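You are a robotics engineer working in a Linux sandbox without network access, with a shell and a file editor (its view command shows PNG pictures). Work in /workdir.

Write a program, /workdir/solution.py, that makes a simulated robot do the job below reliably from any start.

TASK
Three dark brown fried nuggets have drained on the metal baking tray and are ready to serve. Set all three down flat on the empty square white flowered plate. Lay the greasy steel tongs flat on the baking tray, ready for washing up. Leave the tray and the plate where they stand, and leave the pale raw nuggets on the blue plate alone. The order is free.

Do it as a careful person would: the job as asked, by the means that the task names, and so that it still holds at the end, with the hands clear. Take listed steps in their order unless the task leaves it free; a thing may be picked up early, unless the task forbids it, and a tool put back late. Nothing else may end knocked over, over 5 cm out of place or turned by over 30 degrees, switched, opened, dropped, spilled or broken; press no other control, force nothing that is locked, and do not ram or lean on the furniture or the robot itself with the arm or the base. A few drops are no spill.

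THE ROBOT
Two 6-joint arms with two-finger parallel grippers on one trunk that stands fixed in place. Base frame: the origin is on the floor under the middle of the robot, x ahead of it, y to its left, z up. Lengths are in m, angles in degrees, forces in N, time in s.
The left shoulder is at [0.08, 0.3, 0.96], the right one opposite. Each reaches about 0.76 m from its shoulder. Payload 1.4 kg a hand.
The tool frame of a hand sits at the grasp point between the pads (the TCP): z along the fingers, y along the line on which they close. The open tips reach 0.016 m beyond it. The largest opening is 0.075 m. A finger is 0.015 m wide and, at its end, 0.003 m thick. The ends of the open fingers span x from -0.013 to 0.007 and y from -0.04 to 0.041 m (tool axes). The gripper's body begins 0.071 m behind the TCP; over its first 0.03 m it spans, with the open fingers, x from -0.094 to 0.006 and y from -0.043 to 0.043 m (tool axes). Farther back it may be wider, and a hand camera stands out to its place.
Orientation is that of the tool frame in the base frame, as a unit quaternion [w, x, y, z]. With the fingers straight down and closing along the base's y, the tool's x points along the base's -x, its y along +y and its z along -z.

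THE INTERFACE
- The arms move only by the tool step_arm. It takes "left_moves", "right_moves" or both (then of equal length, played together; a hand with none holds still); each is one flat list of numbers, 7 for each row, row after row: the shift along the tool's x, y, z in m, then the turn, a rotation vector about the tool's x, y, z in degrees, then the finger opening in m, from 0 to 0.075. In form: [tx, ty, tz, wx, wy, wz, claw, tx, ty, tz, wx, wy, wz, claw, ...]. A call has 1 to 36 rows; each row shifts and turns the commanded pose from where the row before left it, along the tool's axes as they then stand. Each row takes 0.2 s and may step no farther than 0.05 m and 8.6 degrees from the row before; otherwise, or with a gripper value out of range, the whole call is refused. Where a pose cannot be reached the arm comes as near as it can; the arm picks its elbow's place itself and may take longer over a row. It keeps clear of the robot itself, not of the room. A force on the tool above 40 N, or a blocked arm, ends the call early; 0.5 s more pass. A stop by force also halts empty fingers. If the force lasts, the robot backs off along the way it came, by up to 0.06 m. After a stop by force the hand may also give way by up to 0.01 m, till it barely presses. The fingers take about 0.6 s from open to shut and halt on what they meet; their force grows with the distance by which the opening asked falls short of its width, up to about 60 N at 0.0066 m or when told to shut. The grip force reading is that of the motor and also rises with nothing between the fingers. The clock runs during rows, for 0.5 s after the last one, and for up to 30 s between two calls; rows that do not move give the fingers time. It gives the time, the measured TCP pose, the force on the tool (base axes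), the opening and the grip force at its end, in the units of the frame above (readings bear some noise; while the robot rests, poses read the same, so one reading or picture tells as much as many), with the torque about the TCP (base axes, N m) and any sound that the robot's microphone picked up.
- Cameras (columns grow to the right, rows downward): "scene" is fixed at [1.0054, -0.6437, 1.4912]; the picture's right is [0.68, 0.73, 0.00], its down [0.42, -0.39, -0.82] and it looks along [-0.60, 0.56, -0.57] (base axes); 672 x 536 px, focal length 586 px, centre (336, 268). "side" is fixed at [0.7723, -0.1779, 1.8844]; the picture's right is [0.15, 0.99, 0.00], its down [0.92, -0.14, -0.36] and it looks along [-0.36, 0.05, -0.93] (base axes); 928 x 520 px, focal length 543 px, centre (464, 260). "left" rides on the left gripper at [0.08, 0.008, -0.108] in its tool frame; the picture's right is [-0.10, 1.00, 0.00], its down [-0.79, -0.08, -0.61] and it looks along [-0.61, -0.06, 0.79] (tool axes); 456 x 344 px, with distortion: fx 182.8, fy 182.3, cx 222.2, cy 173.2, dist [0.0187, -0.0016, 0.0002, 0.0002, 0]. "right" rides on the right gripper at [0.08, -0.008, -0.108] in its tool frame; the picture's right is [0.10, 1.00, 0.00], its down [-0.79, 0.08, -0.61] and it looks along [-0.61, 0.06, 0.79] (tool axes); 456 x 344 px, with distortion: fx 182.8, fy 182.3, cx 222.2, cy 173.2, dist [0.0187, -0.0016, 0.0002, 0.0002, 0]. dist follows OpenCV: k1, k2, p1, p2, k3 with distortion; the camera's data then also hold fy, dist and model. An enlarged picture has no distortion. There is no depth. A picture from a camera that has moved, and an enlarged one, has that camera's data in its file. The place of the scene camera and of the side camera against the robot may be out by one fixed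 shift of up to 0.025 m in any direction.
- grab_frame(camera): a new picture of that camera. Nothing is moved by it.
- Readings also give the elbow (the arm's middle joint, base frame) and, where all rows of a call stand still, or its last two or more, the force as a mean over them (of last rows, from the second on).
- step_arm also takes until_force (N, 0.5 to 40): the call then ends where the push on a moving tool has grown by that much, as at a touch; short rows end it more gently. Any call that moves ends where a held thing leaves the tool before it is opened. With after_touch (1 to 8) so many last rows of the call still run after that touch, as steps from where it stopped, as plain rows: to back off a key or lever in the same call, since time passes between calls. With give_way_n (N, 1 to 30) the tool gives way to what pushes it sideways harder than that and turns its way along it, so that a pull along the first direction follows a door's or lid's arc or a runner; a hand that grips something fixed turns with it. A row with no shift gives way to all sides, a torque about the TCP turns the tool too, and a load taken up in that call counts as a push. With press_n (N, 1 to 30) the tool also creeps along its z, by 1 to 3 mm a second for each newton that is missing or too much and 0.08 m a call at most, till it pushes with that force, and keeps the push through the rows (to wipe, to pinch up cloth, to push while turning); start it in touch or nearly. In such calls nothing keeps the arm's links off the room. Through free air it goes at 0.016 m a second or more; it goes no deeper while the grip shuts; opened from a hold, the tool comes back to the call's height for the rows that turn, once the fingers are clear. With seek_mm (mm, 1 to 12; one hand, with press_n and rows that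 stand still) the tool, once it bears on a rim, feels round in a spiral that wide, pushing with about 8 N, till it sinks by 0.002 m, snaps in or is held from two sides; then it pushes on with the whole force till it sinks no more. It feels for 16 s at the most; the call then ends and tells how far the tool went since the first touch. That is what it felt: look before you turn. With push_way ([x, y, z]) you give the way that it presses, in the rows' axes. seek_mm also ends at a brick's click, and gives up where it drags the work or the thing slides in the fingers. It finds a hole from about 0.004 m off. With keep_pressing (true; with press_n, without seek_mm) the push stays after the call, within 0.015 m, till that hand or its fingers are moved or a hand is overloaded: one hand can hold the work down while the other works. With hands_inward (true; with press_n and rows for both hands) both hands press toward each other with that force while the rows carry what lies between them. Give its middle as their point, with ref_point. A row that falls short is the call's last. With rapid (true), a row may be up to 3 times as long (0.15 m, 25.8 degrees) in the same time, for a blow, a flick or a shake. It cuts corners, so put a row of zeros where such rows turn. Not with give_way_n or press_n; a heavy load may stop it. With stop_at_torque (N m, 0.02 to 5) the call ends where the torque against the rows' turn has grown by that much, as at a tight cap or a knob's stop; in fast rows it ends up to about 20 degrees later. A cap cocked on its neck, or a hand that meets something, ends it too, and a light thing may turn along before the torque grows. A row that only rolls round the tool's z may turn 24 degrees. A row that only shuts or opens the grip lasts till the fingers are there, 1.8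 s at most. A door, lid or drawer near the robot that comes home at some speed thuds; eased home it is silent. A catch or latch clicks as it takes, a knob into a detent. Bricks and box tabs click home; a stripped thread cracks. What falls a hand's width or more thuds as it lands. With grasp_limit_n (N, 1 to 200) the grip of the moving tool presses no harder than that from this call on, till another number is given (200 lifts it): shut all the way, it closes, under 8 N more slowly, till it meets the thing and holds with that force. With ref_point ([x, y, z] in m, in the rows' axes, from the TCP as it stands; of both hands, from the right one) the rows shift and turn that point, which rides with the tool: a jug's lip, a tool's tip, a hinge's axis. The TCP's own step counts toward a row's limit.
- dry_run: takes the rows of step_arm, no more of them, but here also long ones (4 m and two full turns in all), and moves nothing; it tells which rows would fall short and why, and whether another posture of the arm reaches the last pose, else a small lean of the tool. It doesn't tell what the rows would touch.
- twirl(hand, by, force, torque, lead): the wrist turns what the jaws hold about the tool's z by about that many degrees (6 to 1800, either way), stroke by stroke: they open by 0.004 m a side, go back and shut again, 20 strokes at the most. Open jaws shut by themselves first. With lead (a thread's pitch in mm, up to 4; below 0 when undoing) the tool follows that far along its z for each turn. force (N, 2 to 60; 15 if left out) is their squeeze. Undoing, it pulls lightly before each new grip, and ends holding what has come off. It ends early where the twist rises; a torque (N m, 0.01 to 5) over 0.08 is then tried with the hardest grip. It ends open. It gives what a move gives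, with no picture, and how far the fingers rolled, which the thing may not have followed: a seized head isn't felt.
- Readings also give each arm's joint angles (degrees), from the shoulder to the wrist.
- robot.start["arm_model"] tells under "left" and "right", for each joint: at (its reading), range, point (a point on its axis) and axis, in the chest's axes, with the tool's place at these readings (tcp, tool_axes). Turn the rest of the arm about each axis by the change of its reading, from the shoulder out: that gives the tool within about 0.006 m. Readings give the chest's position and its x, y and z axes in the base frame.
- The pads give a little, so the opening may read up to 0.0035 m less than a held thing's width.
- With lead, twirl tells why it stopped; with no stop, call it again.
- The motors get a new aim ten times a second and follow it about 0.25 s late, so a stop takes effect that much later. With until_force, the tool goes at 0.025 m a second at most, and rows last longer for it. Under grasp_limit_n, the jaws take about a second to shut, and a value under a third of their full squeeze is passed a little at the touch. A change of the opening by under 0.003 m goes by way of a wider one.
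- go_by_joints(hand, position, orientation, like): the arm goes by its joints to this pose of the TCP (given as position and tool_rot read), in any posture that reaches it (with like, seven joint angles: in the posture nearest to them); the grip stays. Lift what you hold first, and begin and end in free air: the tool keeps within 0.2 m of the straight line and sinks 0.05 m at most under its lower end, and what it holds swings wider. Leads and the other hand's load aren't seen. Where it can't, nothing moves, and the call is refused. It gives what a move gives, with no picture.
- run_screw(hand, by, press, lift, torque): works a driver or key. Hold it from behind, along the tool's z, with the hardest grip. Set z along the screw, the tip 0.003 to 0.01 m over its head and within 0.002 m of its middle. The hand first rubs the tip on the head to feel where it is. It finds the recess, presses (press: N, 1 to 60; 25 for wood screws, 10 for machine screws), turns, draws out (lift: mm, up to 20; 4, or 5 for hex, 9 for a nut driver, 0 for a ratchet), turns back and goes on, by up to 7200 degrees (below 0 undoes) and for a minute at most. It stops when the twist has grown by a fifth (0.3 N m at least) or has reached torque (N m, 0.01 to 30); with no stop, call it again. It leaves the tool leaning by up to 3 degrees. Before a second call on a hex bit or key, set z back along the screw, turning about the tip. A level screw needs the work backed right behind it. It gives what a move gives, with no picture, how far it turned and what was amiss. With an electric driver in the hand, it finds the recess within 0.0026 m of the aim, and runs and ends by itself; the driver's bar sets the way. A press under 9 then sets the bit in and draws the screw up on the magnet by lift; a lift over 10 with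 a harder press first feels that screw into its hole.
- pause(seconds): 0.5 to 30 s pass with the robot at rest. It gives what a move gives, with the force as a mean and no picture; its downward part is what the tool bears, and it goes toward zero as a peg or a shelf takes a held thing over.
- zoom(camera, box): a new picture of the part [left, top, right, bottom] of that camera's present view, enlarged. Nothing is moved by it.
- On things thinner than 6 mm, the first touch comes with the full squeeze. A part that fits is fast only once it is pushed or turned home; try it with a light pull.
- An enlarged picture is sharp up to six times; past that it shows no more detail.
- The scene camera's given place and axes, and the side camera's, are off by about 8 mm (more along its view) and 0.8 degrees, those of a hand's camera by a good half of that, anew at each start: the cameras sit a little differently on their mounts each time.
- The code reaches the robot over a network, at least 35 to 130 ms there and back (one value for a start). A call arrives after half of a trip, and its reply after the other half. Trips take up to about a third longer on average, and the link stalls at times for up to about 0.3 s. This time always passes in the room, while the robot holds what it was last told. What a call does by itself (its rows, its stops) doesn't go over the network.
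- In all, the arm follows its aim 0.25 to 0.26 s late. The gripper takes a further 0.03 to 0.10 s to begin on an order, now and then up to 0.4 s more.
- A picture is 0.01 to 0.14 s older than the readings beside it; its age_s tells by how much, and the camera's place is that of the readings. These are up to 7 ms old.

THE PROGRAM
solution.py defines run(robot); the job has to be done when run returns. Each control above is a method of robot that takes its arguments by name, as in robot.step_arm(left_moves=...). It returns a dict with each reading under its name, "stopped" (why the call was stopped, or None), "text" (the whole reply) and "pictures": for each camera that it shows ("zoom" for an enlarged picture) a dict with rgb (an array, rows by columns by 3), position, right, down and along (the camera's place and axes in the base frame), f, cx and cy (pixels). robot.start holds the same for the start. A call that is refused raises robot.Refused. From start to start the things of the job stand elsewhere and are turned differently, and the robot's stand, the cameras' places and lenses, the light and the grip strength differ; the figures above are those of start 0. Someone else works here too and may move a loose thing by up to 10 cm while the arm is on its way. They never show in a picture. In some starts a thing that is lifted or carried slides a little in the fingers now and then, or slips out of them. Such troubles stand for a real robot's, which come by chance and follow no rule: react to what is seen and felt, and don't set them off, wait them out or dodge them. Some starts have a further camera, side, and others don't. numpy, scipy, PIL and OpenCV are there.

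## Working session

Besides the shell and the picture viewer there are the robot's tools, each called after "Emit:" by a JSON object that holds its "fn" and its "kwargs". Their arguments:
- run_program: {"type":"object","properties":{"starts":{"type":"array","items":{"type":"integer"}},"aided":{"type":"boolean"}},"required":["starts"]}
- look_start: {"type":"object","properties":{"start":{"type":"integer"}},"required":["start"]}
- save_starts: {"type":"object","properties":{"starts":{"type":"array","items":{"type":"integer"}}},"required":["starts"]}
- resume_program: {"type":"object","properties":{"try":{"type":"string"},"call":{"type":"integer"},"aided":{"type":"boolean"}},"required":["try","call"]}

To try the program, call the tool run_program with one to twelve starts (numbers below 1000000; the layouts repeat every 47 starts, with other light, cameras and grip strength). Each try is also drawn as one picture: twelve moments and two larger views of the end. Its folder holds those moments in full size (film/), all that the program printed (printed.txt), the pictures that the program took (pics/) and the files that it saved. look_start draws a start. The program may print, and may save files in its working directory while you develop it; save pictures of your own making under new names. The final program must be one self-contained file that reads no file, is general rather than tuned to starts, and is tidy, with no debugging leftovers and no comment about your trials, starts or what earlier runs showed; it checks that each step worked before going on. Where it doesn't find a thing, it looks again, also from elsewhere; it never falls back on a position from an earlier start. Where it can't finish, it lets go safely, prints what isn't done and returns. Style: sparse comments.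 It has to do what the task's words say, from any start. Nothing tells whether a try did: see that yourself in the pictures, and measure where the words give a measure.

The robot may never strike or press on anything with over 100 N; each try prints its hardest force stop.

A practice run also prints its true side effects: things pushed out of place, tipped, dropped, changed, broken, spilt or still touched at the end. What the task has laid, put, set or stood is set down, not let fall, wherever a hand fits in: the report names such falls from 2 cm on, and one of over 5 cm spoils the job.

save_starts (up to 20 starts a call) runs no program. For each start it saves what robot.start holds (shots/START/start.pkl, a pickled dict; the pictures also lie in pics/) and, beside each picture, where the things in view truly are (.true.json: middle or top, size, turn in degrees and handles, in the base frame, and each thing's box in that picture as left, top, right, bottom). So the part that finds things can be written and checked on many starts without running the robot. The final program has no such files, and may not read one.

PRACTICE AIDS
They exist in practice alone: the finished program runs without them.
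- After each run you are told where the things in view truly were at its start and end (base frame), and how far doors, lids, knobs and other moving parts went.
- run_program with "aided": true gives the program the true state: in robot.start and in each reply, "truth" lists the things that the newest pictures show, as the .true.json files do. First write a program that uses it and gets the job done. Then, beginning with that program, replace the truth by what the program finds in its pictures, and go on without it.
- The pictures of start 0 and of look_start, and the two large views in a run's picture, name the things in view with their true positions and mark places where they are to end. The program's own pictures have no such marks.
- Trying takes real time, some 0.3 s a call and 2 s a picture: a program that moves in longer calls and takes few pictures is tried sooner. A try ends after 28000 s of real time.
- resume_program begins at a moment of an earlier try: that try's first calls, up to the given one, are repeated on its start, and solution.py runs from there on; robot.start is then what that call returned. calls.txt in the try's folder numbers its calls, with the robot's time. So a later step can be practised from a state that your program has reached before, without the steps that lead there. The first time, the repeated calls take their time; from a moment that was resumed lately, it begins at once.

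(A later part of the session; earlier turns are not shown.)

```bash
cd /workdir/dev; cat e_job.py
```

```text
# ---------------------------------------------------------------- the job

SURE_SHIFT = 0.022


def moved(thing, shift, turn=0):
    return thing._replace(xy=thing.xy + shift, yaw=thing.yaw + turn)


def locate_tray(view, tilt=0.5):
    """The tray; its apparent size also corrects the camera's height."""
    tray = find_tray(view)
    for spread in ((0.008, 0.008, 2, 0.015, tilt, tilt), (0.004, 0.004, 1, 0.005, 0.6 * tilt, 0.6 * tilt)):
        tray, (height, _, _) = snap(view, tray, tray_edges(view, tray), 0.02, spread)
        view.eye[2] -= height
    return tray


def snap_tray(view, tray):
    return snap(view, tray, tray_edges(view, tray), 0.02, (0.008, 0.008, 2, 0.002, 0.3, 0.3))[0]


def snap_plate(view, plate):
    return snap(view, plate, plate_edges(), 0.01, (0.006, 0.006, 3, 0.003, 0.1, 0.1))[0]


class Job:
    def __init__(self, robot):
        self.robot = robot
        self.arms = {hand: Arm(robot, hand) for hand in SIDE}
        self.mounts = {name: np.zeros(3) for name in ("side", "scene") if name in robot.start["pictures"]}
        self.scene = Scene(list(self.arms.values()), None, None, [])
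        self.doubt = None
        self.tongs, self.tongs_carried = None, 0

    def picture(self, camera, box=None):
        if camera in self.arms:
            return self.arms[camera].look(box)
        if box is None:
            view = View(self.robot.grab_frame(camera=camera)["pictures"][camera], self.mounts[camera])
        else:
            view = View(self.robot.zoom(camera=camera, box=box)["pictures"]["zoom"], self.mounts[camera])
        keep(view, None, camera, self.mounts[camera])  #dev
        return view

    def views(self):
        """One view after another, from more and more places, all lined up on the tray."""
        first = None
        for lookout in ([], ["left"], ["right"]):
            for arm in self.arms.values():
                arm.park()
            for hand in lookout:
                self.arms[hand].overlook()
            for camera in [*self.mounts, *lookout]:
                view = self.picture(camera)
                eye = view.eye.copy()
                tray = locate_tray(view, 2.5 if camera in lookout else 0.5)
                note("view", lookout, camera, tray)  #dev
                if tray.score < 0.25 or first and gap(tray.xy, first.xy) > 0.08:
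                    continue
                first = first or tray
                view.eye[:2] += first.xy - tray.xy
                if camera in self.mounts:
                    self.mounts[camera] = self.mounts[camera] + view.eye - eye
                yield camera, view, first

    def line_up(self, arm, shift):
        """The hand's camera sees things this far off. An arm that has no such sight yet is corrected alike."""
        for other in self.arms.values():
            if other is arm or not other.lined_up:
                wanted = other.offset + shift * [1, 1, other is arm]
                other.correct(np.clip(wanted, (-0.07, -0.07, -0.012), (0.07, 0.07, 0.024)) - other.offset)
        arm.lined_up = True

    def survey(self):
        tray, plates, nuggets = None, [], []
        for _, view, tray in self.views():
            plates.append(snap_plate(view, find_plate(view, tray)))
            dishes = self.scene._replace(tray=tray, plate=max(plates, key=lambda p: p.score))
            for nugget in find_nuggets(view):
                ray = at(nugget.xy, NUGGET_Z) - view.eye
                for _ in range(2):
                    nugget = nugget._replace(xy=view.hit(ray, resting(dishes, nugget)[0][2]))
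                if nugget.score > 0.55 and all(gap(nugget.xy, n.xy) > 0.03 or n.score < nugget.score for n in nuggets):
                    nuggets = [n for n in nuggets if gap(nugget.xy, n.xy) > 0.03] + [nugget]
            if dishes.plate.score > 0.3 and sum(n.score > WELL_SEEN for n in nuggets) >= 3:
                break
        if not plates or max(p.score for p in plates) < 0.2:
            raise Setback("the plate is not to be seen" if tray else "the tray is not to be seen")
        self.scene = dishes._replace(nuggets=sorted(nuggets, key=lambda n: -n.score)[:3])
        if self.doubt and any(gap(n.xy, self.doubt[0]) < 0.008 for n in nuggets):
            self.line_up(*self.doubt[1:])
        self.doubt = None
        note_scene(self.scene, self.mounts)  #dev

    def shift_of(self, dish):
        """How far the tray or the plate has been moved since it was last surveyed."""
        view, box = self.picture(next(iter(self.mounts))), around(dish.xy, 0.32)
        is_tray = dish is self.scene.tray
        refine = snap_tray if is_tray else snap_plate
        seen = refine(view, dish)
        note("still", seen.xy - dish.xy, seen.score, dish.score, "yaw", wrap(seen.yaw - dish.yaw, 90))  #dev
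        if seen.score < 0.8 * dish.score:
            anew = refine(view, find_tray(view, box) if is_tray else find_plate(view, self.scene.tray, box))
            note("anew", anew.xy - dish.xy, anew.score)  #dev
            if anew.score > seen.score + 0.08 and gap(anew.xy, dish.xy) < 0.13:
                seen = anew
        sure = gap(seen.xy, dish.xy) > 0.007 and seen.score > 0.6 * dish.score
        return at((seen.xy - dish.xy) * sure, 0.0)

    def aim_at_nugget(self, plan, planner):
        """Hover over the nugget and correct the arm until its camera agrees with the survey."""
        arm, nugget = plan.arm, plan.thing
        poses = [resting(self.scene, n) for n in sorted(self.scene.nuggets, key=lambda n: n is not nugget)]
        for _ in range(5):
            height = HOVER if arm.lined_up else HOVER + 0.01
            arm.hover(plan.pick + height * upward(orient(plan.pick_angles)), plan.pick_angles)
            shift, score, agreeing = track_nuggets(arm.look(), poses)
            note("seen", shift, score, agreeing)  #dev
            if score < 0.45:
                raise Setback("the nugget is not where it was")
            if np.linalg.norm(shift[:2]) > SURE_SHIFT and not agreeing:
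                if np.linalg.norm(shift[:2]) < (0.036 if arm.lined_up else 0.065):
                    self.doubt = nugget.xy, arm, shift
                raise Setback("the nugget may have been moved")
            self.line_up(arm, shift)
            if np.linalg.norm(shift) < 0.009:
                return plan
            ends = np.array([plan.pick, plan.place]), orient([plan.pick_angles, plan.place_angles])
            if np.isinf(strain(arm, *ends)).any():
                plan = planner(self.scene, nugget)
                note_plan(plan, self.scene)  #dev
                if plan is None or plan.arm is not arm:
                    raise Setback("the nugget needs another grasp")
        raise Setback("the hand could not be lined up with the nugget")

    def descend(self, plan):
        """Down till the fingertips rest lightly on what the thing lies on."""
        arm, up = plan.arm, upward(orient(plan.pick_angles))
        arm.sink(plan.pick + 0.028 * up, plan.pick_angles, 4)
        arm.sink(plan.pick - (0.007 + 0.4 * max(arm.offset[2], 0)) * up, plan.pick_angles)
        spy("down", plan.arm)  #dev

    def carry(self, plan, opening, transfer):
        """Run the transfer of a gripped thing; if that fails on the way, put the thing back."""
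        arm = plan.arm
        higher = (arm.position - plan.pick) * UP
        # The fingers hang a little short along their heading, and the lower the farther the arm reaches.
        droop = at(0.008 * (way(plan.place_angles[0]) - way(plan.pick_angles[0])),
                   0.02 * (arm.span(plan.place[:2]) - arm.span(plan.pick[:2])))
        plan = plan._replace(pick=plan.pick + higher, place=plan.place + higher + droop)
        try:
            transfer(arm, plan)
        except Setback:
            if gap(arm.position, plan.place) > 0.018:
                self.put_back(arm, plan)
            raise
        finally:
            arm.let_go(opening)

    def put_back(self, arm, plan):
        arm.grip(0, 1.8)
        if arm.width > 0.002:
            if gap(arm.position[:2], plan.pick[:2]) > 0.02:
                arm.lift(at(arm.position[:2], plan.pick[2] + TONGS_CARRY), angles_of(arm.axes))
                arm.ferry(plan.pick + TONGS_CARRY * UP, plan.pick_angles)
            arm.sink(plan.pick, plan.pick_angles)

    def transfer_nugget(self, arm, plan):
        arm.lift(plan.pick + CARRY * UP, plan.pick_angles)
        spy("up", arm)  #dev
        arm.ferry(plan.place + CARRY * UP, plan.place_angles)
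        onto_plate = plate_radius(self.scene.plate, plan.goal.xy) < PLATE_OUTER
        place = plan.place + self.shift_of(self.scene.plate if onto_plate else self.scene.tray)
        if gap(place, plan.place) > 0:
            arm.ferry(place + CARRY * UP, plan.place_angles)
        note("width", arm.width)  #dev
        if arm.width < 0.015:
            raise Setback("the nugget slipped out")
        spy("over", arm)  #dev
        arm.sink(place - 0.002 * UP, plan.place_angles)
        spy("laid", arm)  #dev

    def move_nugget(self, plan, planner):
        note_plan(plan, self.scene)  #dev
        arm, plan = plan.arm, self.aim_at_nugget(plan, planner)
        self.descend(plan)
        arm.grip(0, 1.6, grasp_limit_n=14)
        note("width", arm.width)  #dev
        if not 0.022 < arm.width < 0.072:
            arm.let_go(OPEN)
            raise Setback("the fingers did not get hold of the nugget")
        if arm.width < 0.037:
            # It is held on edge: set down aslant, it keels over flat.
            place = plan.place + 0.008 * UP
            slants = [np.r_[plan.place_angles[:2], roll] for roll in (-25, 25)]
            plan = plan._replace(place=place, place_angles=max(slants, key=lambda a: slack(arm, place, orient(a))))
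        self.carry(plan, arm.width + 0.016, self.transfer_nugget)

    def nuggets_served(self):
        self.survey()
        return sum(served(self.scene, n) for n in self.scene.nuggets) == 3

    def serve_next(self):
        if all(served(self.scene, n) for n in self.scene.nuggets):
            raise Setback("a nugget is not to be seen")
        plan, planner = next_nugget_move(self.scene)
        offset = plan.arm.offset
        try:
            self.move_nugget(plan, planner)
        except Setback:
            if not self.doubt:
                plan.arm.correct((offset - plan.arm.offset) / 2)
                self.scene = self.scene._replace(failed=(*self.scene.failed, plan))
            raise

    def enlarged(self, camera, view, tongs):
        ends = view.project(posed(choices((-0.2, 0.2), (-0.05, 0.05), [TONGS_Z]), tongs))
        size = np.array(view.clear.shape[::-1])
        half = size * min(max((np.ptp(ends, axis=0) / size).max(), 0.2), 1) / 2
        middle = np.clip(ends.mean(0), half, size - half)
        close = self.picture(camera, [int(v) for v in (*(middle - half), *(middle + half))])
        close.eye = view.eye
        return close

    def find_tongs(self):
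        best = None
        for camera, view, tray in self.views():
            tilt = 2 if camera in self.arms else 0.5
            spread = (0.012, 0.004, 1.5, 0.003, tilt, tilt)
            box = (tray.xy[0] - 0.3, tray.xy[0] + 0.45, WORKSPACE[2] / 2, WORKSPACE[3])
            guesses = [fit_tongs(view, guess, spread, rounds=2) for guess in search_tongs(view, tray, box)]
            rough = max(guesses, key=lambda guess: guess.score)
            tongs = fit_tongs(self.enlarged(camera, view, rough), rough, spread)
            note_tongs(camera, rough, tongs, tray)  #dev
            if best is None or tongs.score > best[1].score:
                best = tray, tongs
            if tongs.score > 0.5:
                break
        if best is None or best[1].score < 0.3:
            raise Setback("the tongs are not to be seen")
        self.scene = self.scene._replace(tray=best[0])
        return best[1]

    def aim_at_tongs(self, plan):
        """Look at the near end of the tongs, then at the spot to grip, and follow what the hand camera shows."""
        arm, scene = plan.arm, self.scene
        for look in range(4):
            tongs, ahead = plan.thing, way(plan.pick_angles[0])
            back = max(TONGS_HALF - 0.03 + (plan.pick[:2] - tongs.xy) @ ahead, 0)
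            arm.hover(plan.pick + at(-back * ahead, HOVER + 0.006), plan.pick_angles)
            Tap.tag = "inspect"  #dev
            seen = fit_tongs(arm.look(), tongs, (0.025, 0.012, 3, 0.006, 1.5, 1.5), rounds=5)
            shift, turn = seen.xy - tongs.xy, wrap(seen.yaw - tongs.yaw)
            size = np.linalg.norm(shift)
            note("inspect", local(tongs, seen.xy), turn, seen.score, fit_tongs.rest)  #dev
            if seen.score < 0.3:
                raise Setback("the tongs are not where they were")
            if look == 0 and size < 0.06 and abs(turn) < 8:
                # As much of this as the arm itself may be off by goes for the tray too.
                shift *= SURE_SHIFT / max(size, SURE_SHIFT)
                self.line_up(arm, at(shift, 0.0))
                seen, scene = moved(seen, -shift), scene._replace(tray=moved(scene.tray, 0, turn))
            plan = plan_tongs(scene, seen)
            note_plan(plan, self.scene)  #dev
            if plan is None or plan.arm is not arm:
                raise Setback("the tongs need another grasp")
            if size < 0.03 and abs(turn) < 8:
                break
        arm.hover(plan.pick + (HOVER + 0.006) * UP, plan.pick_angles)
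        Tap.tag = "hover"  #dev
        tongs = plan.thing
        seen = fit_tongs(arm.look(), tongs, (0.003, 0.008, 2, 0.006, 1.5, 1.5))
        across = way(tongs.yaw + 90)
        aside = (seen.xy + rot2(seen.yaw - tongs.yaw) @ (plan.pick[:2] - tongs.xy) - plan.pick[:2]) @ across
        note("hover", local(tongs, seen.xy), wrap(seen.yaw - tongs.yaw), seen.score, aside, fit_tongs.rest)  #dev
        if seen.score < 0.3 or abs(aside) > 0.015:
            raise Setback("the tongs are not where they were")
        self.line_up(arm, at(aside * across, 0.4 * (tongs.lift + seen.lift)))
        return plan

    def transfer_tongs(self, arm, plan):
        overhang = (plan.thing.xy - plan.pick[:2]) @ way(plan.pick_angles[0])
        nose_up = np.array([0, 22 * overhang, 0])
        over = plan.place + TONGS_CARRY * UP, plan.place_angles + nose_up
        Tap.tag = "held"  #dev
        arm.look()
        Tap.kept[-1].update(overhang=overhang, pick=plan.pick + arm.offset, angles=plan.pick_angles)  #dev
        arm.lift(plan.pick + TONGS_CARRY * UP, plan.pick_angles + nose_up)
        for position, angles in arm.stretches(*over, 0.04, TONGS_HALF + overhang):
            provoke(arm)  #dev
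            spy("way", arm)  #dev
            arm.shift(position, angles, 0.015)
            note("  stretch", (position - arm.position) * 1000, (arm.aim - arm.position) * 1000)  #dev
            if self.shift_of(self.scene.tray).any():
                raise Setback("the tray has shifted")
        arm.arrive(*over)
        note("width", arm.width)  #dev
        if arm.width < 0.002:
            raise Setback("the tongs slipped out")
        arm.sink(plan.place, plan.place_angles, 3)
        spy("laid", arm)  #dev

    def tongs_laid(self):
        self.tongs = self.find_tongs()
        return tongs_margins(self.scene.tray, self.tongs.xy, self.tongs.yaw).min() > -0.002 * self.tongs_carried

    def lay_tongs(self):
        if self.tongs_carried >= 4:
            raise Setback("the tongs do not come to lie on the tray's floor")
        plan = plan_tongs(self.scene, self.tongs)
        note_plan(plan, self.scene)  #dev
        if plan is None:
            raise Setback("no grasp reaches the tongs")
        arm, plan = plan.arm, self.aim_at_tongs(plan)
        opening = tongs_opening(local(plan.thing, plan.pick[:2])[0])
        arm.grip(opening, 0.6, grasp_limit_n=200)
        self.descend(plan)
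        for _ in range(8):
            before = arm.width
            arm.grip(0, 1.0)
            note("width", arm.width)  #dev
            if before - arm.width < 0.0008:
                break
        if not 0.002 < arm.width < 0.03:
            arm.let_go(opening)
            raise Setback("the fingers did not get hold of the tongs")
        self.tongs_carried += 1
        self.carry(plan, opening, self.transfer_tongs)

    def pursue(self, is_done, step, tries):
        """Take steps until a fresh look shows the part done, or the tries are used up."""
        for left in range(tries, -1, -1):
            try:
                if is_done():
                    return True
                if left:
                    step()
            except (Setback, self.robot.Refused) as trouble:
                print("Setback:", trouble)
        return False


def run(robot):
    job = Job(robot)
    job.pursue(job.nuggets_served, job.serve_next, 14)
    laid = job.pursue(job.tongs_laid, job.lay_tongs, 7)
    all_served = job.pursue(job.nuggets_served, job.serve_next, 4)
    if not all_served:
        print("Not done: the three fried nuggets are not all lying flat on the plate.")
    if not laid:
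        print("Not done: the tongs are not lying flat on the tray.")
    if all_served and laid:
        print("Done: the nuggets are on the plate and the tongs on the tray.")
```

```bash
cd /workdir/dev; cat c_move.py; cat t20.py
```

```text
# ---------------------------------------------------------------- moving

SIDE = {"left": 1, "right": -1}
OPEN = 0.075


class Setback(Exception):
    """A step did not work; the caller looks again and retries."""


def orient(angles):
    """Tool axes for (heading, pitch, roll). Pitch leans the fingers toward the heading, lowering the camera."""
    angles = np.asarray(angles, float)
    turn = Rotation.from_euler("ZXY", (angles[..., [0, 2, 1]] * [1, 1, -1]).reshape(-1, 3), degrees=True)
    return turn.as_matrix().reshape(angles.shape + (3,)) * [-1, 1, -1]


def angles_of(axes):
    return Rotation.from_matrix(axes * [-1, 1, -1]).as_euler("ZXY", degrees=True)[[0, 2, 1]] * [1, -1, 1]


def slack(arm, position, axes):
    """Margin to the arm's reach and its wrist's stops, from closed-form kinematics (m; a degree counts 2 mm)."""
    x, z = axes[..., 0], axes[..., 2]
    wrist = position - 0.044 * x - 0.1663 * z - arm.base
    radius = np.linalg.norm(wrist[..., :2], axis=-1)
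    out = at(wrist[..., :2] / radius[..., None], 0.0)
    lean = np.arctan2((z * out).sum(-1), -z[..., 2])
    r, h = radius - 0.02 - 0.074 * np.sin(lean), wrist[..., 2] + 0.074 * np.cos(lean)
    span, upper, fore = np.hypot(r, h), 0.264, 0.2522
    forearm = np.arctan2(r, h) + np.arccos(np.clip((fore ** 2 + span ** 2 - upper ** 2) / (2 * fore * span), -1, 1))
    bend = np.degrees(np.pi - forearm - lean) - 13.76
    level = -np.cos(lean)[..., None] * out - np.sin(lean)[..., None] * UP
    twist = np.degrees(np.arctan2((x * np.cross(z, level)).sum(-1), (x * level).sum(-1)))
    return np.min([0.513 - span, span - 0.17, (87 - abs(bend)) * 0.002, (116 - abs(twist)) * 0.002], 0)


def leaned(arm, position, axes):
    """The axes, leaned outward just as far as the arm needs to get there."""
    pivot = at(way(bearing(position - arm.base) - 90), 0.0)
    options = Rotation.from_rotvec(np.outer(np.arange(0, 50, 0.5), pivot), degrees=True).as_matrix() @ axes
    margin = slack(arm, position, options)
    return options[np.minimum(margin, 0).argmax()]


class Arm:
    """One arm: its commanded pose (aim) and its readings, both less its offset from what the fixed cameras see."""

    def __init__(self, robot, hand):
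        self.robot, self.hand, self.claw = robot, hand, OPEN
        self.base, self.offset, self.lined_up = np.array([0.06, 0.3 * SIDE[hand], 0.96]), np.zeros(3), False
        self.read(robot.start)
        self.aim, self.aim_axes = self.position, self.axes
        self.lens_shift = np.zeros(3)
        self.calibrate(View(robot.start["pictures"][hand]))

    def read(self, reply):
        self.position = reply[self.hand + "_position"] - self.offset
        self.axes = Rotation.from_quat(np.roll(reply[self.hand + "_tool_rot"], -1)).as_matrix()
        self.width = reply[self.hand + "_grip_width"]

    def correct(self, shift):
        self.offset = self.offset + shift
        self.base, self.position, self.aim = self.base - shift, self.position - shift, self.aim - shift

    def span(self, xy):
        return gap(xy, self.base[:2])

    def calibrate(self, view):
        """Find how the hand camera sits on its mount from the outline of the dark fingers."""
        inner = np.linspace((-0.007, 0, 0.014), (-0.043, 0, -0.035), 10)
        outer = np.linspace((0.005, 0.002, 0.015), (0.007, 0.007, -0.02), 10)
        beside, within = (self.position + np.vstack([
            (line + [0, self.width / 2 + d * out, 0]) * [1, side, 1]
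            for line, out in ((inner, -1), (outer, 1)) for side in (-1, 1)]) @ self.axes.T for d in (0.0011, -0.0011))
        light, shift = blur(view.log[..., 1], 0.6), np.zeros(3)
        for step in (0.0016, 0.0004):
            shifts = shift + choices(*[np.arange(-6, 7) * step] * 3) * [1, 1, 1.6] @ view.axes
            contrast = view.sample(light, beside - shifts[:, None]) - view.sample(light, within - shifts[:, None])
            score = np.tanh(contrast / 0.8).mean(1)
            shift = shifts[score.argmax()]
        if score.max() > 0.3:
            self.lens_shift = shift @ self.axes
        note("lens", self.hand, self.lens_shift, score.max())  #dev

    def look(self, box=None):
        """The hand camera's view, or an enlarged part of it, with the gripper masked out."""
        if box is None:
            picture = self.robot.grab_frame(camera=self.hand)["pictures"][self.hand]
        else:
            picture = self.robot.zoom(camera=self.hand, box=box)["pictures"]["zoom"]
        view = View(picture, self.axes @ self.lens_shift - self.offset)
        finger = np.vstack([choices((-0.009, 0.007), (-0.002, 0.004), (0.017,)),
                            choices((-0.075, 0.008), (-0.002, 0.03), (-0.063,))]) + [0, self.width / 2, 0]
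        pieces = np.array([finger, finger * [1, -1, 1], choices((-0.095, 0.008), (-0.05, 0.05), (-0.06, -0.12))])
        view.clear = fill_pieces(view.clear.shape, view.project(self.position + pieces @ self.axes.T)) == 0
        keep(view, self)  #dev
        return view

    def play(self, rows, **options):
        for start in range(0, len(rows), 36):
            moves = [float(v) for v in np.ravel(rows[start:start + 36])]
            try:
                reply = self.robot.step_arm(**{self.hand + "_moves": moves}, **options)
            except self.robot.Refused as refusal:
                self.aim, self.aim_axes = self.position, self.axes
                raise Setback(f"a move of the {self.hand} hand was refused: {refusal}") from None
            self.read(reply)
            if reply["stopped"] or any("out of reach" in key for key in reply):
                self.aim, self.aim_axes = self.position, self.axes
                note("  STOPPED", reply["stopped"], [(k, v) for k, v in reply.items() if "out of reach" in k])  #dev
                if reply["stopped"]:
                    raise Setback(f"the {self.hand} hand was stopped: {reply['stopped']}")
                return

    def rows_to(self, position, axes):
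        turn = Rotation.from_matrix(self.aim_axes.T @ axes).as_rotvec(degrees=True)
        count = int(max(gap(position, self.aim) / 0.048, np.linalg.norm(turn) / 8.4)) + 1
        shift, rows = (position - self.aim) / count, []
        for _ in range(count):
            rows.append([*self.aim_axes.T @ shift, *turn / count, self.claw])
            self.aim = self.aim + shift
            self.aim_axes = self.aim_axes @ Rotation.from_rotvec(turn / count, degrees=True).as_matrix()
        return rows

    def glide(self, position, angles=None, step=0.03):
        """Move the aim along a straight line, easing in and out."""
        start, first = self.aim, angles_of(self.aim_axes)
        last = first if angles is None else np.asarray(angles, float)
        count = int(max(gap(position, start) / step, abs(last - first).max() / 6)) + 2
        rows = []
        for t in np.arange(1, count + 1) / count:
            s = t - 0.6 * np.sin(2 * np.pi * t) / (2 * np.pi)
            point = start + (position - start) * s
            rows += self.rows_to(point, leaned(self, point, orient(first + (last - first) * s)))
        self.play(rows)

    def settle(self, position, angles, tolerance=0.002, tries=4):
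        """Trim the aim until the readings show the pose, since the joints sag and stick."""
        for _ in range(tries):
            error, tilt = position - self.position, angles - angles_of(self.axes)
            if np.linalg.norm(error) < tolerance and abs(tilt).max() < 1.2:
                break
            self.glide(position + np.clip(self.aim + error - position, (-0.025, -0.025, -0.012), (0.025, 0.025, 0.04)),
                       angles + np.clip(angles_of(self.aim_axes) + tilt - angles, -7, 7), 0.01)
        note("  settled", _, (position - self.position) * 1000, angles - angles_of(self.axes), "aim", (self.aim - position) * 1000)  #dev
        return gap(position, self.position)

    def shift(self, position, angles, step):
        """Move by as much as the readings lie off the pose, which keeps the trim that the aim has."""
        trim = np.clip(self.aim - self.position, -0.025, (0.025, 0.025, 0.04))
        self.glide(position + trim, angles + np.clip(angles_of(self.aim_axes) - angles_of(self.axes), -7, 7), step)

    def arrive(self, position, angles, tolerance=0.003):
        if self.settle(position, angles, tolerance) > 0.02:
            raise Setback(f"the {self.hand} hand did not get to where it was sent")

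    def hover(self, position, angles):
        """Come to a pose from above."""
        if gap(position, self.position) > 0.06:
            self.glide(position + 0.03 * UP, angles)
        self.glide(position, angles)
        self.arrive(position, angles)

    def lift(self, position, angles):
        self.glide(position, angles, 0.012)
        self.arrive(position, angles, 0.004)

    def stretches(self, position, angles, length=0.055, overhang=0.06):
        """Poses along the way, at which the trim is renewed. Friction makes a hand dip as it sets off inward."""
        start, first = self.position, angles_of(self.axes)
        count = int((gap(position, start) + overhang * np.radians(abs(angles - first).max())) / length) + 1
        points = np.linspace(start, position, count + 1)[1:]
        if count > 1 and self.span(points[0, :2]) < self.span(start[:2]):
            points[0] += 0.007 * UP
        return zip(points, np.linspace(first, angles, count + 1)[1:])

    def ferry(self, position, angles):
        for pose in self.stretches(position, angles):
            self.shift(*pose, 0.025)
            spy("way", self)  #dev
        self.arrive(position, angles)

    def grip(self, opening, seconds=0.4, **options):
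        self.claw = float(np.clip(opening, 0, OPEN))
        self.play([[0, 0, 0, 0, 0, 0, self.claw]] * round(seconds / 0.2), **options)

    def sink(self, position, angles, tries=2):
        self.shift(position, angles, 0.008)
        self.settle(position, angles, 0.003, tries)

    def let_go(self, opening):
        self.grip(opening, 1.0)
        self.glide(self.aim + 0.06 * upward(self.axes), step=0.012)

    def rise(self, height):
        if self.position[2] < height - 0.01:
            self.glide(at(self.aim[:2], height))

    def park(self):
        """Draw the hand up and aside, out of the cameras' way."""
        side = SIDE[self.hand]
        spot = at(self.base[:2] + 0.27 * way(50 * side), 1.02)
        if gap(spot, self.position) > 0.03:
            if self.position[2] < COUNTER - 0.01:
                self.glide(self.aim + [-0.03, 0, 0.005])
            self.rise(1.01)
            self.claw = OPEN
            self.glide(spot, (50 * side, 8, 0), 0.04)

    def overlook(self):
        """Hold the camera high, looking across the counter."""
        side = SIDE[self.hand]
        self.glide(at(self.aim[:2], 1.15), step=0.04)
        self.glide(self.base + [0.4, 0.06 * side, 0.24], (-80 * side, 12, 25 * side), 0.04)
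import pickle,glob,os,sys,numpy as np,cv2
exec(''.join(open(f).read() for f in ('a_head.py','b_see.py','b_tongs.py','c_move.py')))
def mk(k):
    v=View(k['pic'],k['shift']);v.clear=k['clear'];return v
rows=[]
for d in sorted(sum([glob.glob(f'/workdir/runs/{g}') for g in os.environ['R'].split()],[])):
    K=pickle.load(open(d+'/kept.pkl','rb'));W=[k for k in K if k['tag'] in('held','way','weak')]
    if 'held' not in [k['tag'] for k in W]: continue
    W=W[[k['tag'] for k in W].index('held'):]
    o=d[14:].ljust(14)
    for k in W:
        t=([t for t in k['truth'] or [] if t['name']=='tongs'] or [dict(tilt=-1)])[0]
        v=mk(k)
        if k['tag']=='held':
            back=min(TONGS_HALF-k['overhang'],.085)
            box=choices((-back,-back+.02),(-.009,.009),(-.016,.016))
            pts=k['position']+at(box[:,:2]@rot2(k['angles'][0]).T,box[:,2]-.003)
            zone=fill_pieces(v.clear.shape,v.project(pts)[None])
            ref=edge_field(v.log,np.ones_like(v.clear) if os.environ.get('ALL') else v.clear,.06)*zone
            im=v.rgb.copy();im[zone==0]//=2;im[abs(ref)>.4]=(0,255,0);rows.append(im[:260,130:310])
            o+=' [E%.0f]'%(abs(ref)**2).sum();continue
        f=edge_field(v.log,np.ones_like(v.clear),.06)
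        sc=np.array([max((ref.conj()*np.roll(f,(-s,-u),(0,1))).real.sum() for u in (-1,0,1))/(abs(ref)**2).sum() for s in range(-3,40)])
        o+=' t%d:%.2f/%d'%(t['tilt'],sc[:7].max(),sc.argmax()-3)
    print(o)
cv2.imwrite('/workdir/view/a.png',np.hstack(rows[:7])[...,::-1])
```

```bash
cd /workdir/dev; cat b_see.py
```

```text
# ---------------------------------------------------------------- seeing

class View:
    """A picture with its camera; `shift` corrects the camera's place."""

    def __init__(self, picture, shift=(0, 0, 0)):
        self.rgb = np.asarray(picture["rgb"])
        self.eye = np.asarray(picture["position"], float) + shift
        self.axes = np.array([picture[k] for k in ("right", "down", "along")], float)
        self.f = np.array([picture["f"], picture.get("fy", picture["f"])], float)
        self.centre = np.array([picture["cx"], picture["cy"]], float) - 0.5
        self.k = np.array(picture["dist"][:2] if "dist" in picture else (0, 0), float)
        self.log = np.log(self.rgb.astype(np.float32) + 6)
        self.warm = blur(self.log[..., 0] - self.log[..., 2], 0.7)
        self.clear = np.ones(self.rgb.shape[:2], bool)

    def project(self, points):
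        d = (np.asarray(points) - self.eye) @ self.axes.T
        n = d[..., :2] / np.maximum(d[..., 2:], 1e-3)
        r2 = np.minimum((n * n).sum(-1, keepdims=True), 4)
        return self.centre + self.f * n * (1 + self.k[0] * r2 + self.k[1] * r2 * r2)

    def rays(self, pixels):
        n = seen = (np.asarray(pixels, float) - self.centre) / self.f
        for _ in range(3):
            r2 = (n * n).sum(-1, keepdims=True)
            n = seen / (1 + self.k[0] * r2 + self.k[1] * r2 * r2)
        d = at(n, 1.0) @ self.axes
        return d / np.linalg.norm(d, axis=-1, keepdims=True)

    def hit(self, rays, z):
        return self.eye[:2] + rays[..., :2] * (z - self.eye[2]) / np.minimum(rays[..., 2:], -1e-3)

    def sample(self, image, points):
        uv = np.clip(self.project(points), -1e4, 1e4).astype(np.float32)
        return cv2.remap(image.astype(np.float32), uv[..., 0], uv[..., 1], cv2.INTER_LINEAR)

    def top(self, z, box, res):
        """Log colours seen from above on the plane z, where they are valid, and the cells' places."""
        grid = np.dstack(np.meshgrid(np.arange(box[0], box[1], res), np.arange(box[2], box[3], res), indexing="ij"))
        valid = self.sample(self.clear, at(grid, z)) > 0.999
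        return self.sample(self.log, at(grid, z)), valid, grid

    def neutral(self):
        """Warmth (log red over blue) of the pale surfaces, which carries the colour cast."""
        light = self.log[..., 1]
        pale = (light > np.percentile(light, 55)) & (self.warm > -0.1) & (self.warm < 0.7)
        return float(np.median(self.warm[pale])) if pale.any() else 0.25


def edge_field(image, valid, soft):
    """Edge direction as a doubled angle, with a strength that saturates."""
    light = image.mean(-1)
    channels = (light, 2.5 * (image[..., 0] - image[..., 2]))
    field, energy = 0, 0
    for channel in channels:
        g = blur(channel, 0.8)
        g = (cv2.Sobel(g, cv2.CV_32F, 1, 0) * 1j + cv2.Sobel(g, cv2.CV_32F, 0, 1)) / 8
        field, energy = field + g * g, energy + abs(g) ** 2
    return field / (energy + soft ** 2) * cv2.erode(valid.astype(np.uint8), np.ones((7, 7)))


def rounded_box(half, radius, step=0.003):
    t = np.radians(np.arange(0, 91, 10))
    corner = half - radius + radius * np.c_[np.cos(t), np.sin(t)]
    line = np.vstack([corner, corner[::-1] * [-1, 1], -corner, corner[::-1] * [1, -1], corner[:1]])
    s = np.r_[0, np.cumsum(gap(line[1:], line[:-1]))]
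    even = np.arange(0, s[-1], step)
    return np.c_[np.interp(even, s, line[:, 0]), np.interp(even, s, line[:, 1])]


def superellipse(half, power, count=240):
    t = np.arange(count) * 2 * np.pi / count
    d = np.c_[np.cos(t), np.sin(t)]
    return half * d / (abs(d) ** power).sum(1, keepdims=True) ** (1 / power)


def normals(outline):
    t = np.roll(outline, -1, 0) - np.roll(outline, 1, 0)
    return np.c_[t[:, 1], -t[:, 0]] / np.linalg.norm(t, axis=1, keepdims=True)


TRAY_WALL = rounded_box(TRAY_OUTER - 0.007, 0.016)
PLATE_LINE = superellipse(PLATE_OUTER, 3.6)


def tray_edges(view, tray):
    """Outer rim and border of the visible floor, each with the side on which it is quiet."""
    crease = at(rounded_box(TRAY_FLAT + 0.0025, 0.012), TRAY_FLOOR)
    outward = normals(crease[:, :2])
    steep = ((local(tray, view.eye[:2]) - crease[:, :2]) * outward).sum(1) / (view.eye[2] - TRAY_FLOOR)
    crease[steep > 0.7] += at(outward * 0.009, 0.013)[steep > 0.7]
    rim = rounded_box(TRAY_OUTER - 0.0005, 0.024)
    return [(at(rim, TRAY_RIM - 0.002), normals(rim), 1), (crease, outward, -1)]


def plate_edges():
    return [(at(PLATE_LINE, PLATE_RIM - 0.001), normals(PLATE_LINE), -1)]


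def match_outline(field, outline, yaws, res, weight=1):
    """Best cell, turn and score of a closed outline in an edge field."""
    shape = [fft.next_fast_len(n + int(abs(outline).max() * 1.3 / res)) for n in field.shape]
    spectrum = fft.fft2(field.astype(np.complex64), shape)
    normal = normals(outline) @ [1, 1j]
    best = ((0, 0), 0.0, -1.0)
    for yaw in yaws:
        cells = np.round(outline @ rot2(yaw).T / res).astype(int)
        template = np.zeros(shape, np.complex64)
        np.add.at(template, tuple(cells.T), (normal * np.exp(1j * np.radians(yaw))) ** 2 / len(outline))
        score = fft.ifft2(spectrum * fft.fft2(template).conj()).real[:field.shape[0], :field.shape[1]]
        score = blur(score, 0.7) * weight
        cell = np.unravel_index(score.argmax(), score.shape)
        if score[cell] > best[2]:
            best = (cell, float(yaw), float(score[cell]))
    return best


def find_outline(view, outline, z, period, box, soft, weigh=None, tray=None):
    image, valid, grid = view.top(z, box, 0.0025)
    if tray:
        valid &= (abs(local(tray, grid)) > TRAY_OUTER).any(-1)
    field = edge_field(image, valid, soft)
    field = (blur(field.real, 1) + 1j * blur(field.imag, 1))[::2, ::2]
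    grid = grid[::2, ::2]
    cell, yaw, score = match_outline(field, outline, np.arange(0, period, 3), 0.005, weigh(grid) if weigh else 1)
    return Thing(grid[cell], wrap(yaw, period), score)


def snap(view, thing, edges, soft, spread=(0.008, 0.008, 2, 0.015, 0.5, 0.5)):
    """Refine x, y, yaw, height and two tilts so that the model's edges lie on the picture's edges."""
    body = np.vstack([line for line, _, _ in edges]) - COUNTER * UP
    outward = at(np.vstack([normal * quiet for _, normal, quiet in edges]) @ rot2(thing.yaw).T, 0.0)
    spread = np.array(spread, float)

    def placed(p):
        turn = Rotation.from_euler("zxy", [thing.yaw + p[2], p[4], p[5]], degrees=True)
        return turn.apply(body) + at(thing.xy + p[:2], COUNTER + p[3])

    points = placed(np.zeros(6))
    offsets = np.arange(-40, 41) * 0.001
    along = np.cross(UP, outward)
    strip = points[:, None] + offsets[:, None] * outward[:, None]
    colour = np.mean([view.sample(view.log, strip + t * along[:, None]) for t in (-0.001, 0, 0.001)], 0)
    slope = np.gradient(cv2.blur(colour, (1, 7)), axis=1)
    energy = slope.mean(-1) ** 2 + (2.5 * (slope[..., 0] - slope[..., 2])) ** 2
    seen = cv2.erode((view.sample(view.clear, strip) > 0.999).astype(np.uint8), np.ones((7, 9)))
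    edge = (energy / (soft ** 2 + energy)).astype(np.float32)
    kernel = np.r_[np.zeros(10), 0.3, 0.4, 0.3, 0, np.full(9, -1 / 9)].astype(np.float32)
    strength = cv2.filter2D(edge, -1, kernel[None], borderType=cv2.BORDER_REPLICATE) * seen

    def slide(p):
        moved = view.hit(placed(p) - view.eye, points[:, 2:])
        return ((moved - points[:, :2]) * outward[:, :2]).sum(1) / 0.001

    jacobian = np.array([slide(step) * 10 for step in np.diag(spread / 10)])
    rng = np.random.default_rng(0)
    mean, cov = np.zeros(6), np.eye(6)
    for smooth in (3, 2.5, 2, 1.5, 1, 1, 0.7, 0.7, 0.7):
        table = cv2.GaussianBlur(strength, (15, 1), smooth)
        tries = rng.multivariate_normal(mean, cov, 1500)
        cells = np.clip(np.round(tries @ jacobian).astype(int) + 40, 0, 80)
        support = table[np.arange(len(points)), cells].mean(1)
        elite = tries[np.argsort(0.002 * (tries ** 2).sum(1) - support)[:60]]
        mean, cov = elite.mean(0), 1.5 * np.cov(elite.T) + 1e-5 * np.eye(6)
    p = mean * spread
    return Thing(thing.xy + p[:2], thing.yaw + p[2], float(support.max() / max(seen[:, 40].mean(), 0.3))), p[3:]


def find_tray(view, box=WORKSPACE):
    return find_outline(view, TRAY_WALL, (TRAY_FLOOR + TRAY_RIM) / 2, 180, box, 0.015)


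def find_plate(view, tray, box=WORKSPACE):
    """The square outline round a white rim and an oil-yellowed middle."""
    neutral, bright = view.neutral(), np.percentile(view.log[..., 1], 80)

    def weigh(grid):
        points = at(grid, PLATE_FLOOR + 0.01)
        warmth = view.sample(view.warm - neutral, points)
        white = (warmth > -0.4) & (warmth < 0.1) & (view.sample(view.log[..., 1], points) > bright - 0.6)
        seen = view.sample(view.clear, points)
        radius = np.hypot(*np.mgrid[-24:25, -24:25]) * 0.005

        def mean(image, zone):
            kernel = zone / zone.sum()
            return cv2.filter2D(image * seen, -1, kernel) / (cv2.filter2D(seen, -1, kernel) + 0.02)

        middle, rim = radius < 0.065, (radius > 0.09) & (radius < 0.115)
        warmth = np.clip(warmth, -0.3, 0.2)
        stained = np.clip((mean(warmth, middle) - mean(warmth, rim)) / 0.1, 0, 1)
        beside_tray = (abs(local(tray, grid)) > TRAY_OUTER + 0.1).any(-1)
        return np.clip(mean(white, rim) / 0.4 - 1, 0, 1) * (0.75 + 0.25 * stained) * beside_tray

    return find_outline(view, PLATE_LINE, PLATE_RIM - 0.001, 90, box, 0.008, weigh, tray)


def nugget_cover(eye, rays, pose, size):
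    """How far each ray passes inside an ellipsoid, in units of its size."""
    frame = np.eye(3)
    frame[:2, :2] = rot2(pose[2])
    frame = frame / (NUGGET * size)
    o, d = (at(pose[:2], NUGGET_Z) - eye) @ frame, rays @ frame
    return 1 - np.sqrt(np.maximum(o @ o - (d @ o) ** 2 / (d * d).sum(1), 1e-9))


def fit_nuggets(view, crust, blob, count):
    """Fit `count` ellipsoids to one blob. Gives their poses, their size and the overlap."""
    inside = np.argwhere(blob)[:, ::-1]
    radius = np.sqrt(len(inside) / count / np.pi)
    near = cv2.distanceTransform((~blob).astype(np.uint8), cv2.DIST_L2, 3) < 0.6 * radius
    stride = max(1, int(radius / 12))
    pixels = np.argwhere((near & view.clear)[::stride, ::stride])[:, ::-1] * stride
    rays, target = view.rays(pixels), crust[pixels[:, 1], pixels[:, 0]]
    target = target * cv2.dilate(blob.astype(np.uint8), np.ones((5, 5)))[pixels[:, 1], pixels[:, 0]]
    cv2.setRNGSeed(0)
    _, labels, _ = cv2.kmeans(inside.astype(np.float32), count, None, (cv2.TERM_CRITERIA_MAX_ITER, 20, 0), 3,
                              cv2.KMEANS_PP_CENTERS)
    spots = [view.hit(view.rays(inside[labels[:, 0] == i].mean(0)), NUGGET_Z) for i in range(count)]

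    def model(p):
        cover = np.max([nugget_cover(view.eye, rays, q, p[0]) for q in p[1:].reshape(-1, 3)], 0)
        return 0.5 + 0.5 * np.tanh(cover / 0.12)

    def misfit(p):
        return np.r_[(model(p) - target) * np.sqrt(count * 300 / len(rays)), (p[0] - 1) / 0.06]

    fits = [least_squares(misfit, np.r_[1, np.c_[spots, [yaw] * count].ravel()], max_nfev=20, ftol=1e-3,
                          x_scale=[0.1] + [0.005, 0.005, 30] * count) for yaw in (20, 110)]
    p = min(fits, key=lambda fit: fit.cost).x
    a, b = model(p) > 0.5, target > 0.5
    return p[1:].reshape(-1, 3), p[0], (a & b).sum() / max((a | b).sum(), 1)


def find_nuggets(view, box=WORKSPACE):
    """Fried nuggets: warm, rough blobs of the right size that do not lie on blue."""
    warmth = view.warm - view.neutral()
    crust = np.clip((warmth - 0.58) / 0.2 + 0.5, 0, 1) * (view.rgb[..., 0] > 35)
    mask = cv2.morphologyEx(((crust > 0.5) & view.clear).astype(np.uint8), cv2.MORPH_OPEN, np.ones((3, 3)))
    count, labels, stats, middles = cv2.connectedComponentsWithStats(mask, connectivity=4)
    found = []
    for i in np.flatnonzero(stats[1:, cv2.CC_STAT_AREA] > 60) + 1:
        ray = view.rays(middles[i])
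        xy = view.hit(ray, NUGGET_Z)
        if not (box[0] < xy[0] < box[1] and box[2] < xy[1] < box[3]):
            continue
        scale = view.f[0] / gap(at(xy, NUGGET_Z), view.eye) / (ray @ view.axes[2]) ** 1.5
        one = np.pi * scale ** 2 * 0.031 * np.hypot(0.031 * ray[2], NUGGET[2] * np.linalg.norm(ray[:2]))
        share = stats[i, cv2.CC_STAT_AREA] / one
        if not 0.3 < share < 3.9:
            continue
        blob = labels == i
        ring = cv2.distanceTransform((~blob).astype(np.uint8), cv2.DIST_L2, 3) < 0.025 * scale
        core = cv2.distanceTransform(blob.astype(np.uint8), cv2.DIST_L2, 3) > 0.005 * scale
        if not core.any() or (warmth[ring & ~blob] < -0.6).mean() > 0.12:
            continue
        grain = blur(view.log[..., 1], max(0.5, 0.0008 * scale))
        across = [np.gradient(grain, axis=a)[core] * scale * 0.002 for a in (0, 1)]
        rough = np.sqrt(max(np.linalg.eigvalsh(np.cov(across))[0], 0)) if core.sum() > 5 else 0
        if rough < 0.04 or not 0.62 < np.median(warmth[core]) < 1.2:
            continue
        counts = {int(np.clip(round(share + d), 1, 3)) for d in (-0.25, 0.3)}
        fits = [fit_nuggets(view, crust, blob, n) for n in counts]
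        poses, size, overlap = max(fits, key=lambda fit: fit[2] - abs(fit[1] - 1) - 0.03 * len(fit[0]))
        score = overlap - max(abs(size - 1) - 0.1, 0)
        found += [Thing(p[:2], wrap(p[2], 180), score) for p in poses]
    return sorted(found, key=lambda n: -n.score)


def sight_frame(ray):
    """Two unit vectors across a line of sight, and the one along it."""
    side = np.cross(ray, UP)
    frame = np.array([side, np.cross(side, ray), ray])
    return frame / np.linalg.norm(frame, axis=1, keepdims=True)


def track_nuggets(view, poses):
    """Shift and score of the first of the nuggets (middle, axes) in a hand camera's view, and how many others agree."""
    rows, cols = np.gradient(blur(view.log[..., 1], 0.7))
    a, b, c = blur(cols * cols, 2.2), blur(rows * rows, 2.2), blur(cols * rows, 2.2)
    rough = np.sqrt(np.maximum((a + b) / 2 - np.hypot((a - b) / 2, c), 0))
    rough = cv2.morphologyEx(rough, cv2.MORPH_CLOSE, cv2.getStructuringElement(cv2.MORPH_ELLIPSE, (15, 15)))
    crust = np.clip((blur(view.warm, 1.3) - view.neutral() - 0.4) / 0.2, 0, 1) * np.clip(rough / 0.015 - 0.6, 0, 1)
    crust = crust * view.clear
    track_nuggets.crust = crust  #dev
    circle = np.array([way(a) for a in range(0, 360, 9)])

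    def outline(middle, axes, radii):
        frame = sight_frame((middle - view.eye) @ axes / NUGGET)
        return np.vstack([middle + r * circle @ frame[:2] * NUGGET @ axes.T for r in radii])

    def covered(points, middle, axes):
        o, d = (middle - view.eye) @ axes / NUGGET, (points - view.eye) @ axes / NUGGET
        return o @ o - (d @ o) ** 2 / (d * d).sum(1) < 1.1

    def fit(shifts, members, others, inner, outer):
        """How well the members' outlines match at each shift; where other nuggets adjoin them does not count."""
        inside, outside = (np.vstack([outline(*pose, radii) for pose in members]) for radii in (inner, outer))
        free = ~np.any([covered(outside, *pose) for pose in members + others], 0)
        inside, outside = shifts[:, None] + inside, shifts[:, None] + outside[free | (free.sum() < 5)]
        seen = [np.maximum(view.sample(view.clear, points).mean(1), 0.5) for points in (inside, outside)]
        return view.sample(crust, inside).mean(1) / seen[0] - view.sample(crust, outside).mean(1) / seen[1]

    coarse = choices(*[np.arange(-0.064, 0.065, 0.004)] * 2, [0])
    support = np.maximum([fit(coarse, [pose], poses, (0.4, 0.7), (1.35,)) for pose in poses], 0) ** 2
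    shift = coarse[(support.sum(0) + 0.3 * support[0] - 90 * (coarse ** 2).sum(1)).argmax()]

    # The nugget's apparent size tells its distance, and so how low the hand hangs.
    loose, tight = ((0.7, 0.8, 0.9), (1.1, 1.2, 1.3)), ((0.82, 0.88, 0.94), (1.06, 1.12, 1.18))
    leaning = poses[0][1][2, 2] < 0.98
    turns = Rotation.from_euler("zx", choices((-12, 0, 12), (-18, 0, 18) if leaning else [0]), degrees=True)
    none = np.zeros((1, 3))
    for across, along, rings in ((0.01, 0.048, loose), (0.004, 0.016, tight)):
        (middle, axes), *others = [(m + shift, a) for m, a in poses]
        group = [pose for pose in others if covered(outline(middle, axes, (1.2,)), *pose).mean() > 0.2]
        if rings is tight:
            axes = max(axes @ turns.as_matrix(), key=lambda a: fit(none, [(middle, a)], others, *loose)[0])
        steps = choices(*[np.linspace(-across, across, 11)] * 2, np.linspace(-along, along, 17))
        steps = steps @ sight_frame(middle - view.eye)
        scores = fit(steps, [(middle, axes)] + group, others, *rings)
        scores -= 20 * np.maximum(abs(shift[2] + steps[:, 2] - 0.006) - 0.018, 0)
        step = steps[np.argsort(-scores)[:10]].mean(0)
        shift = shift + step
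    nearby = choices(*[np.arange(-0.012, 0.013, 0.002)] * 2, [0]) + step
    agreeing = sum(fit(nearby, [pose], others + [(middle, axes)], *loose).max() > 0.5 for pose in others)
    return shift, fit(step[None], [(middle, axes)] + group, others, *loose)[0], agreeing
```

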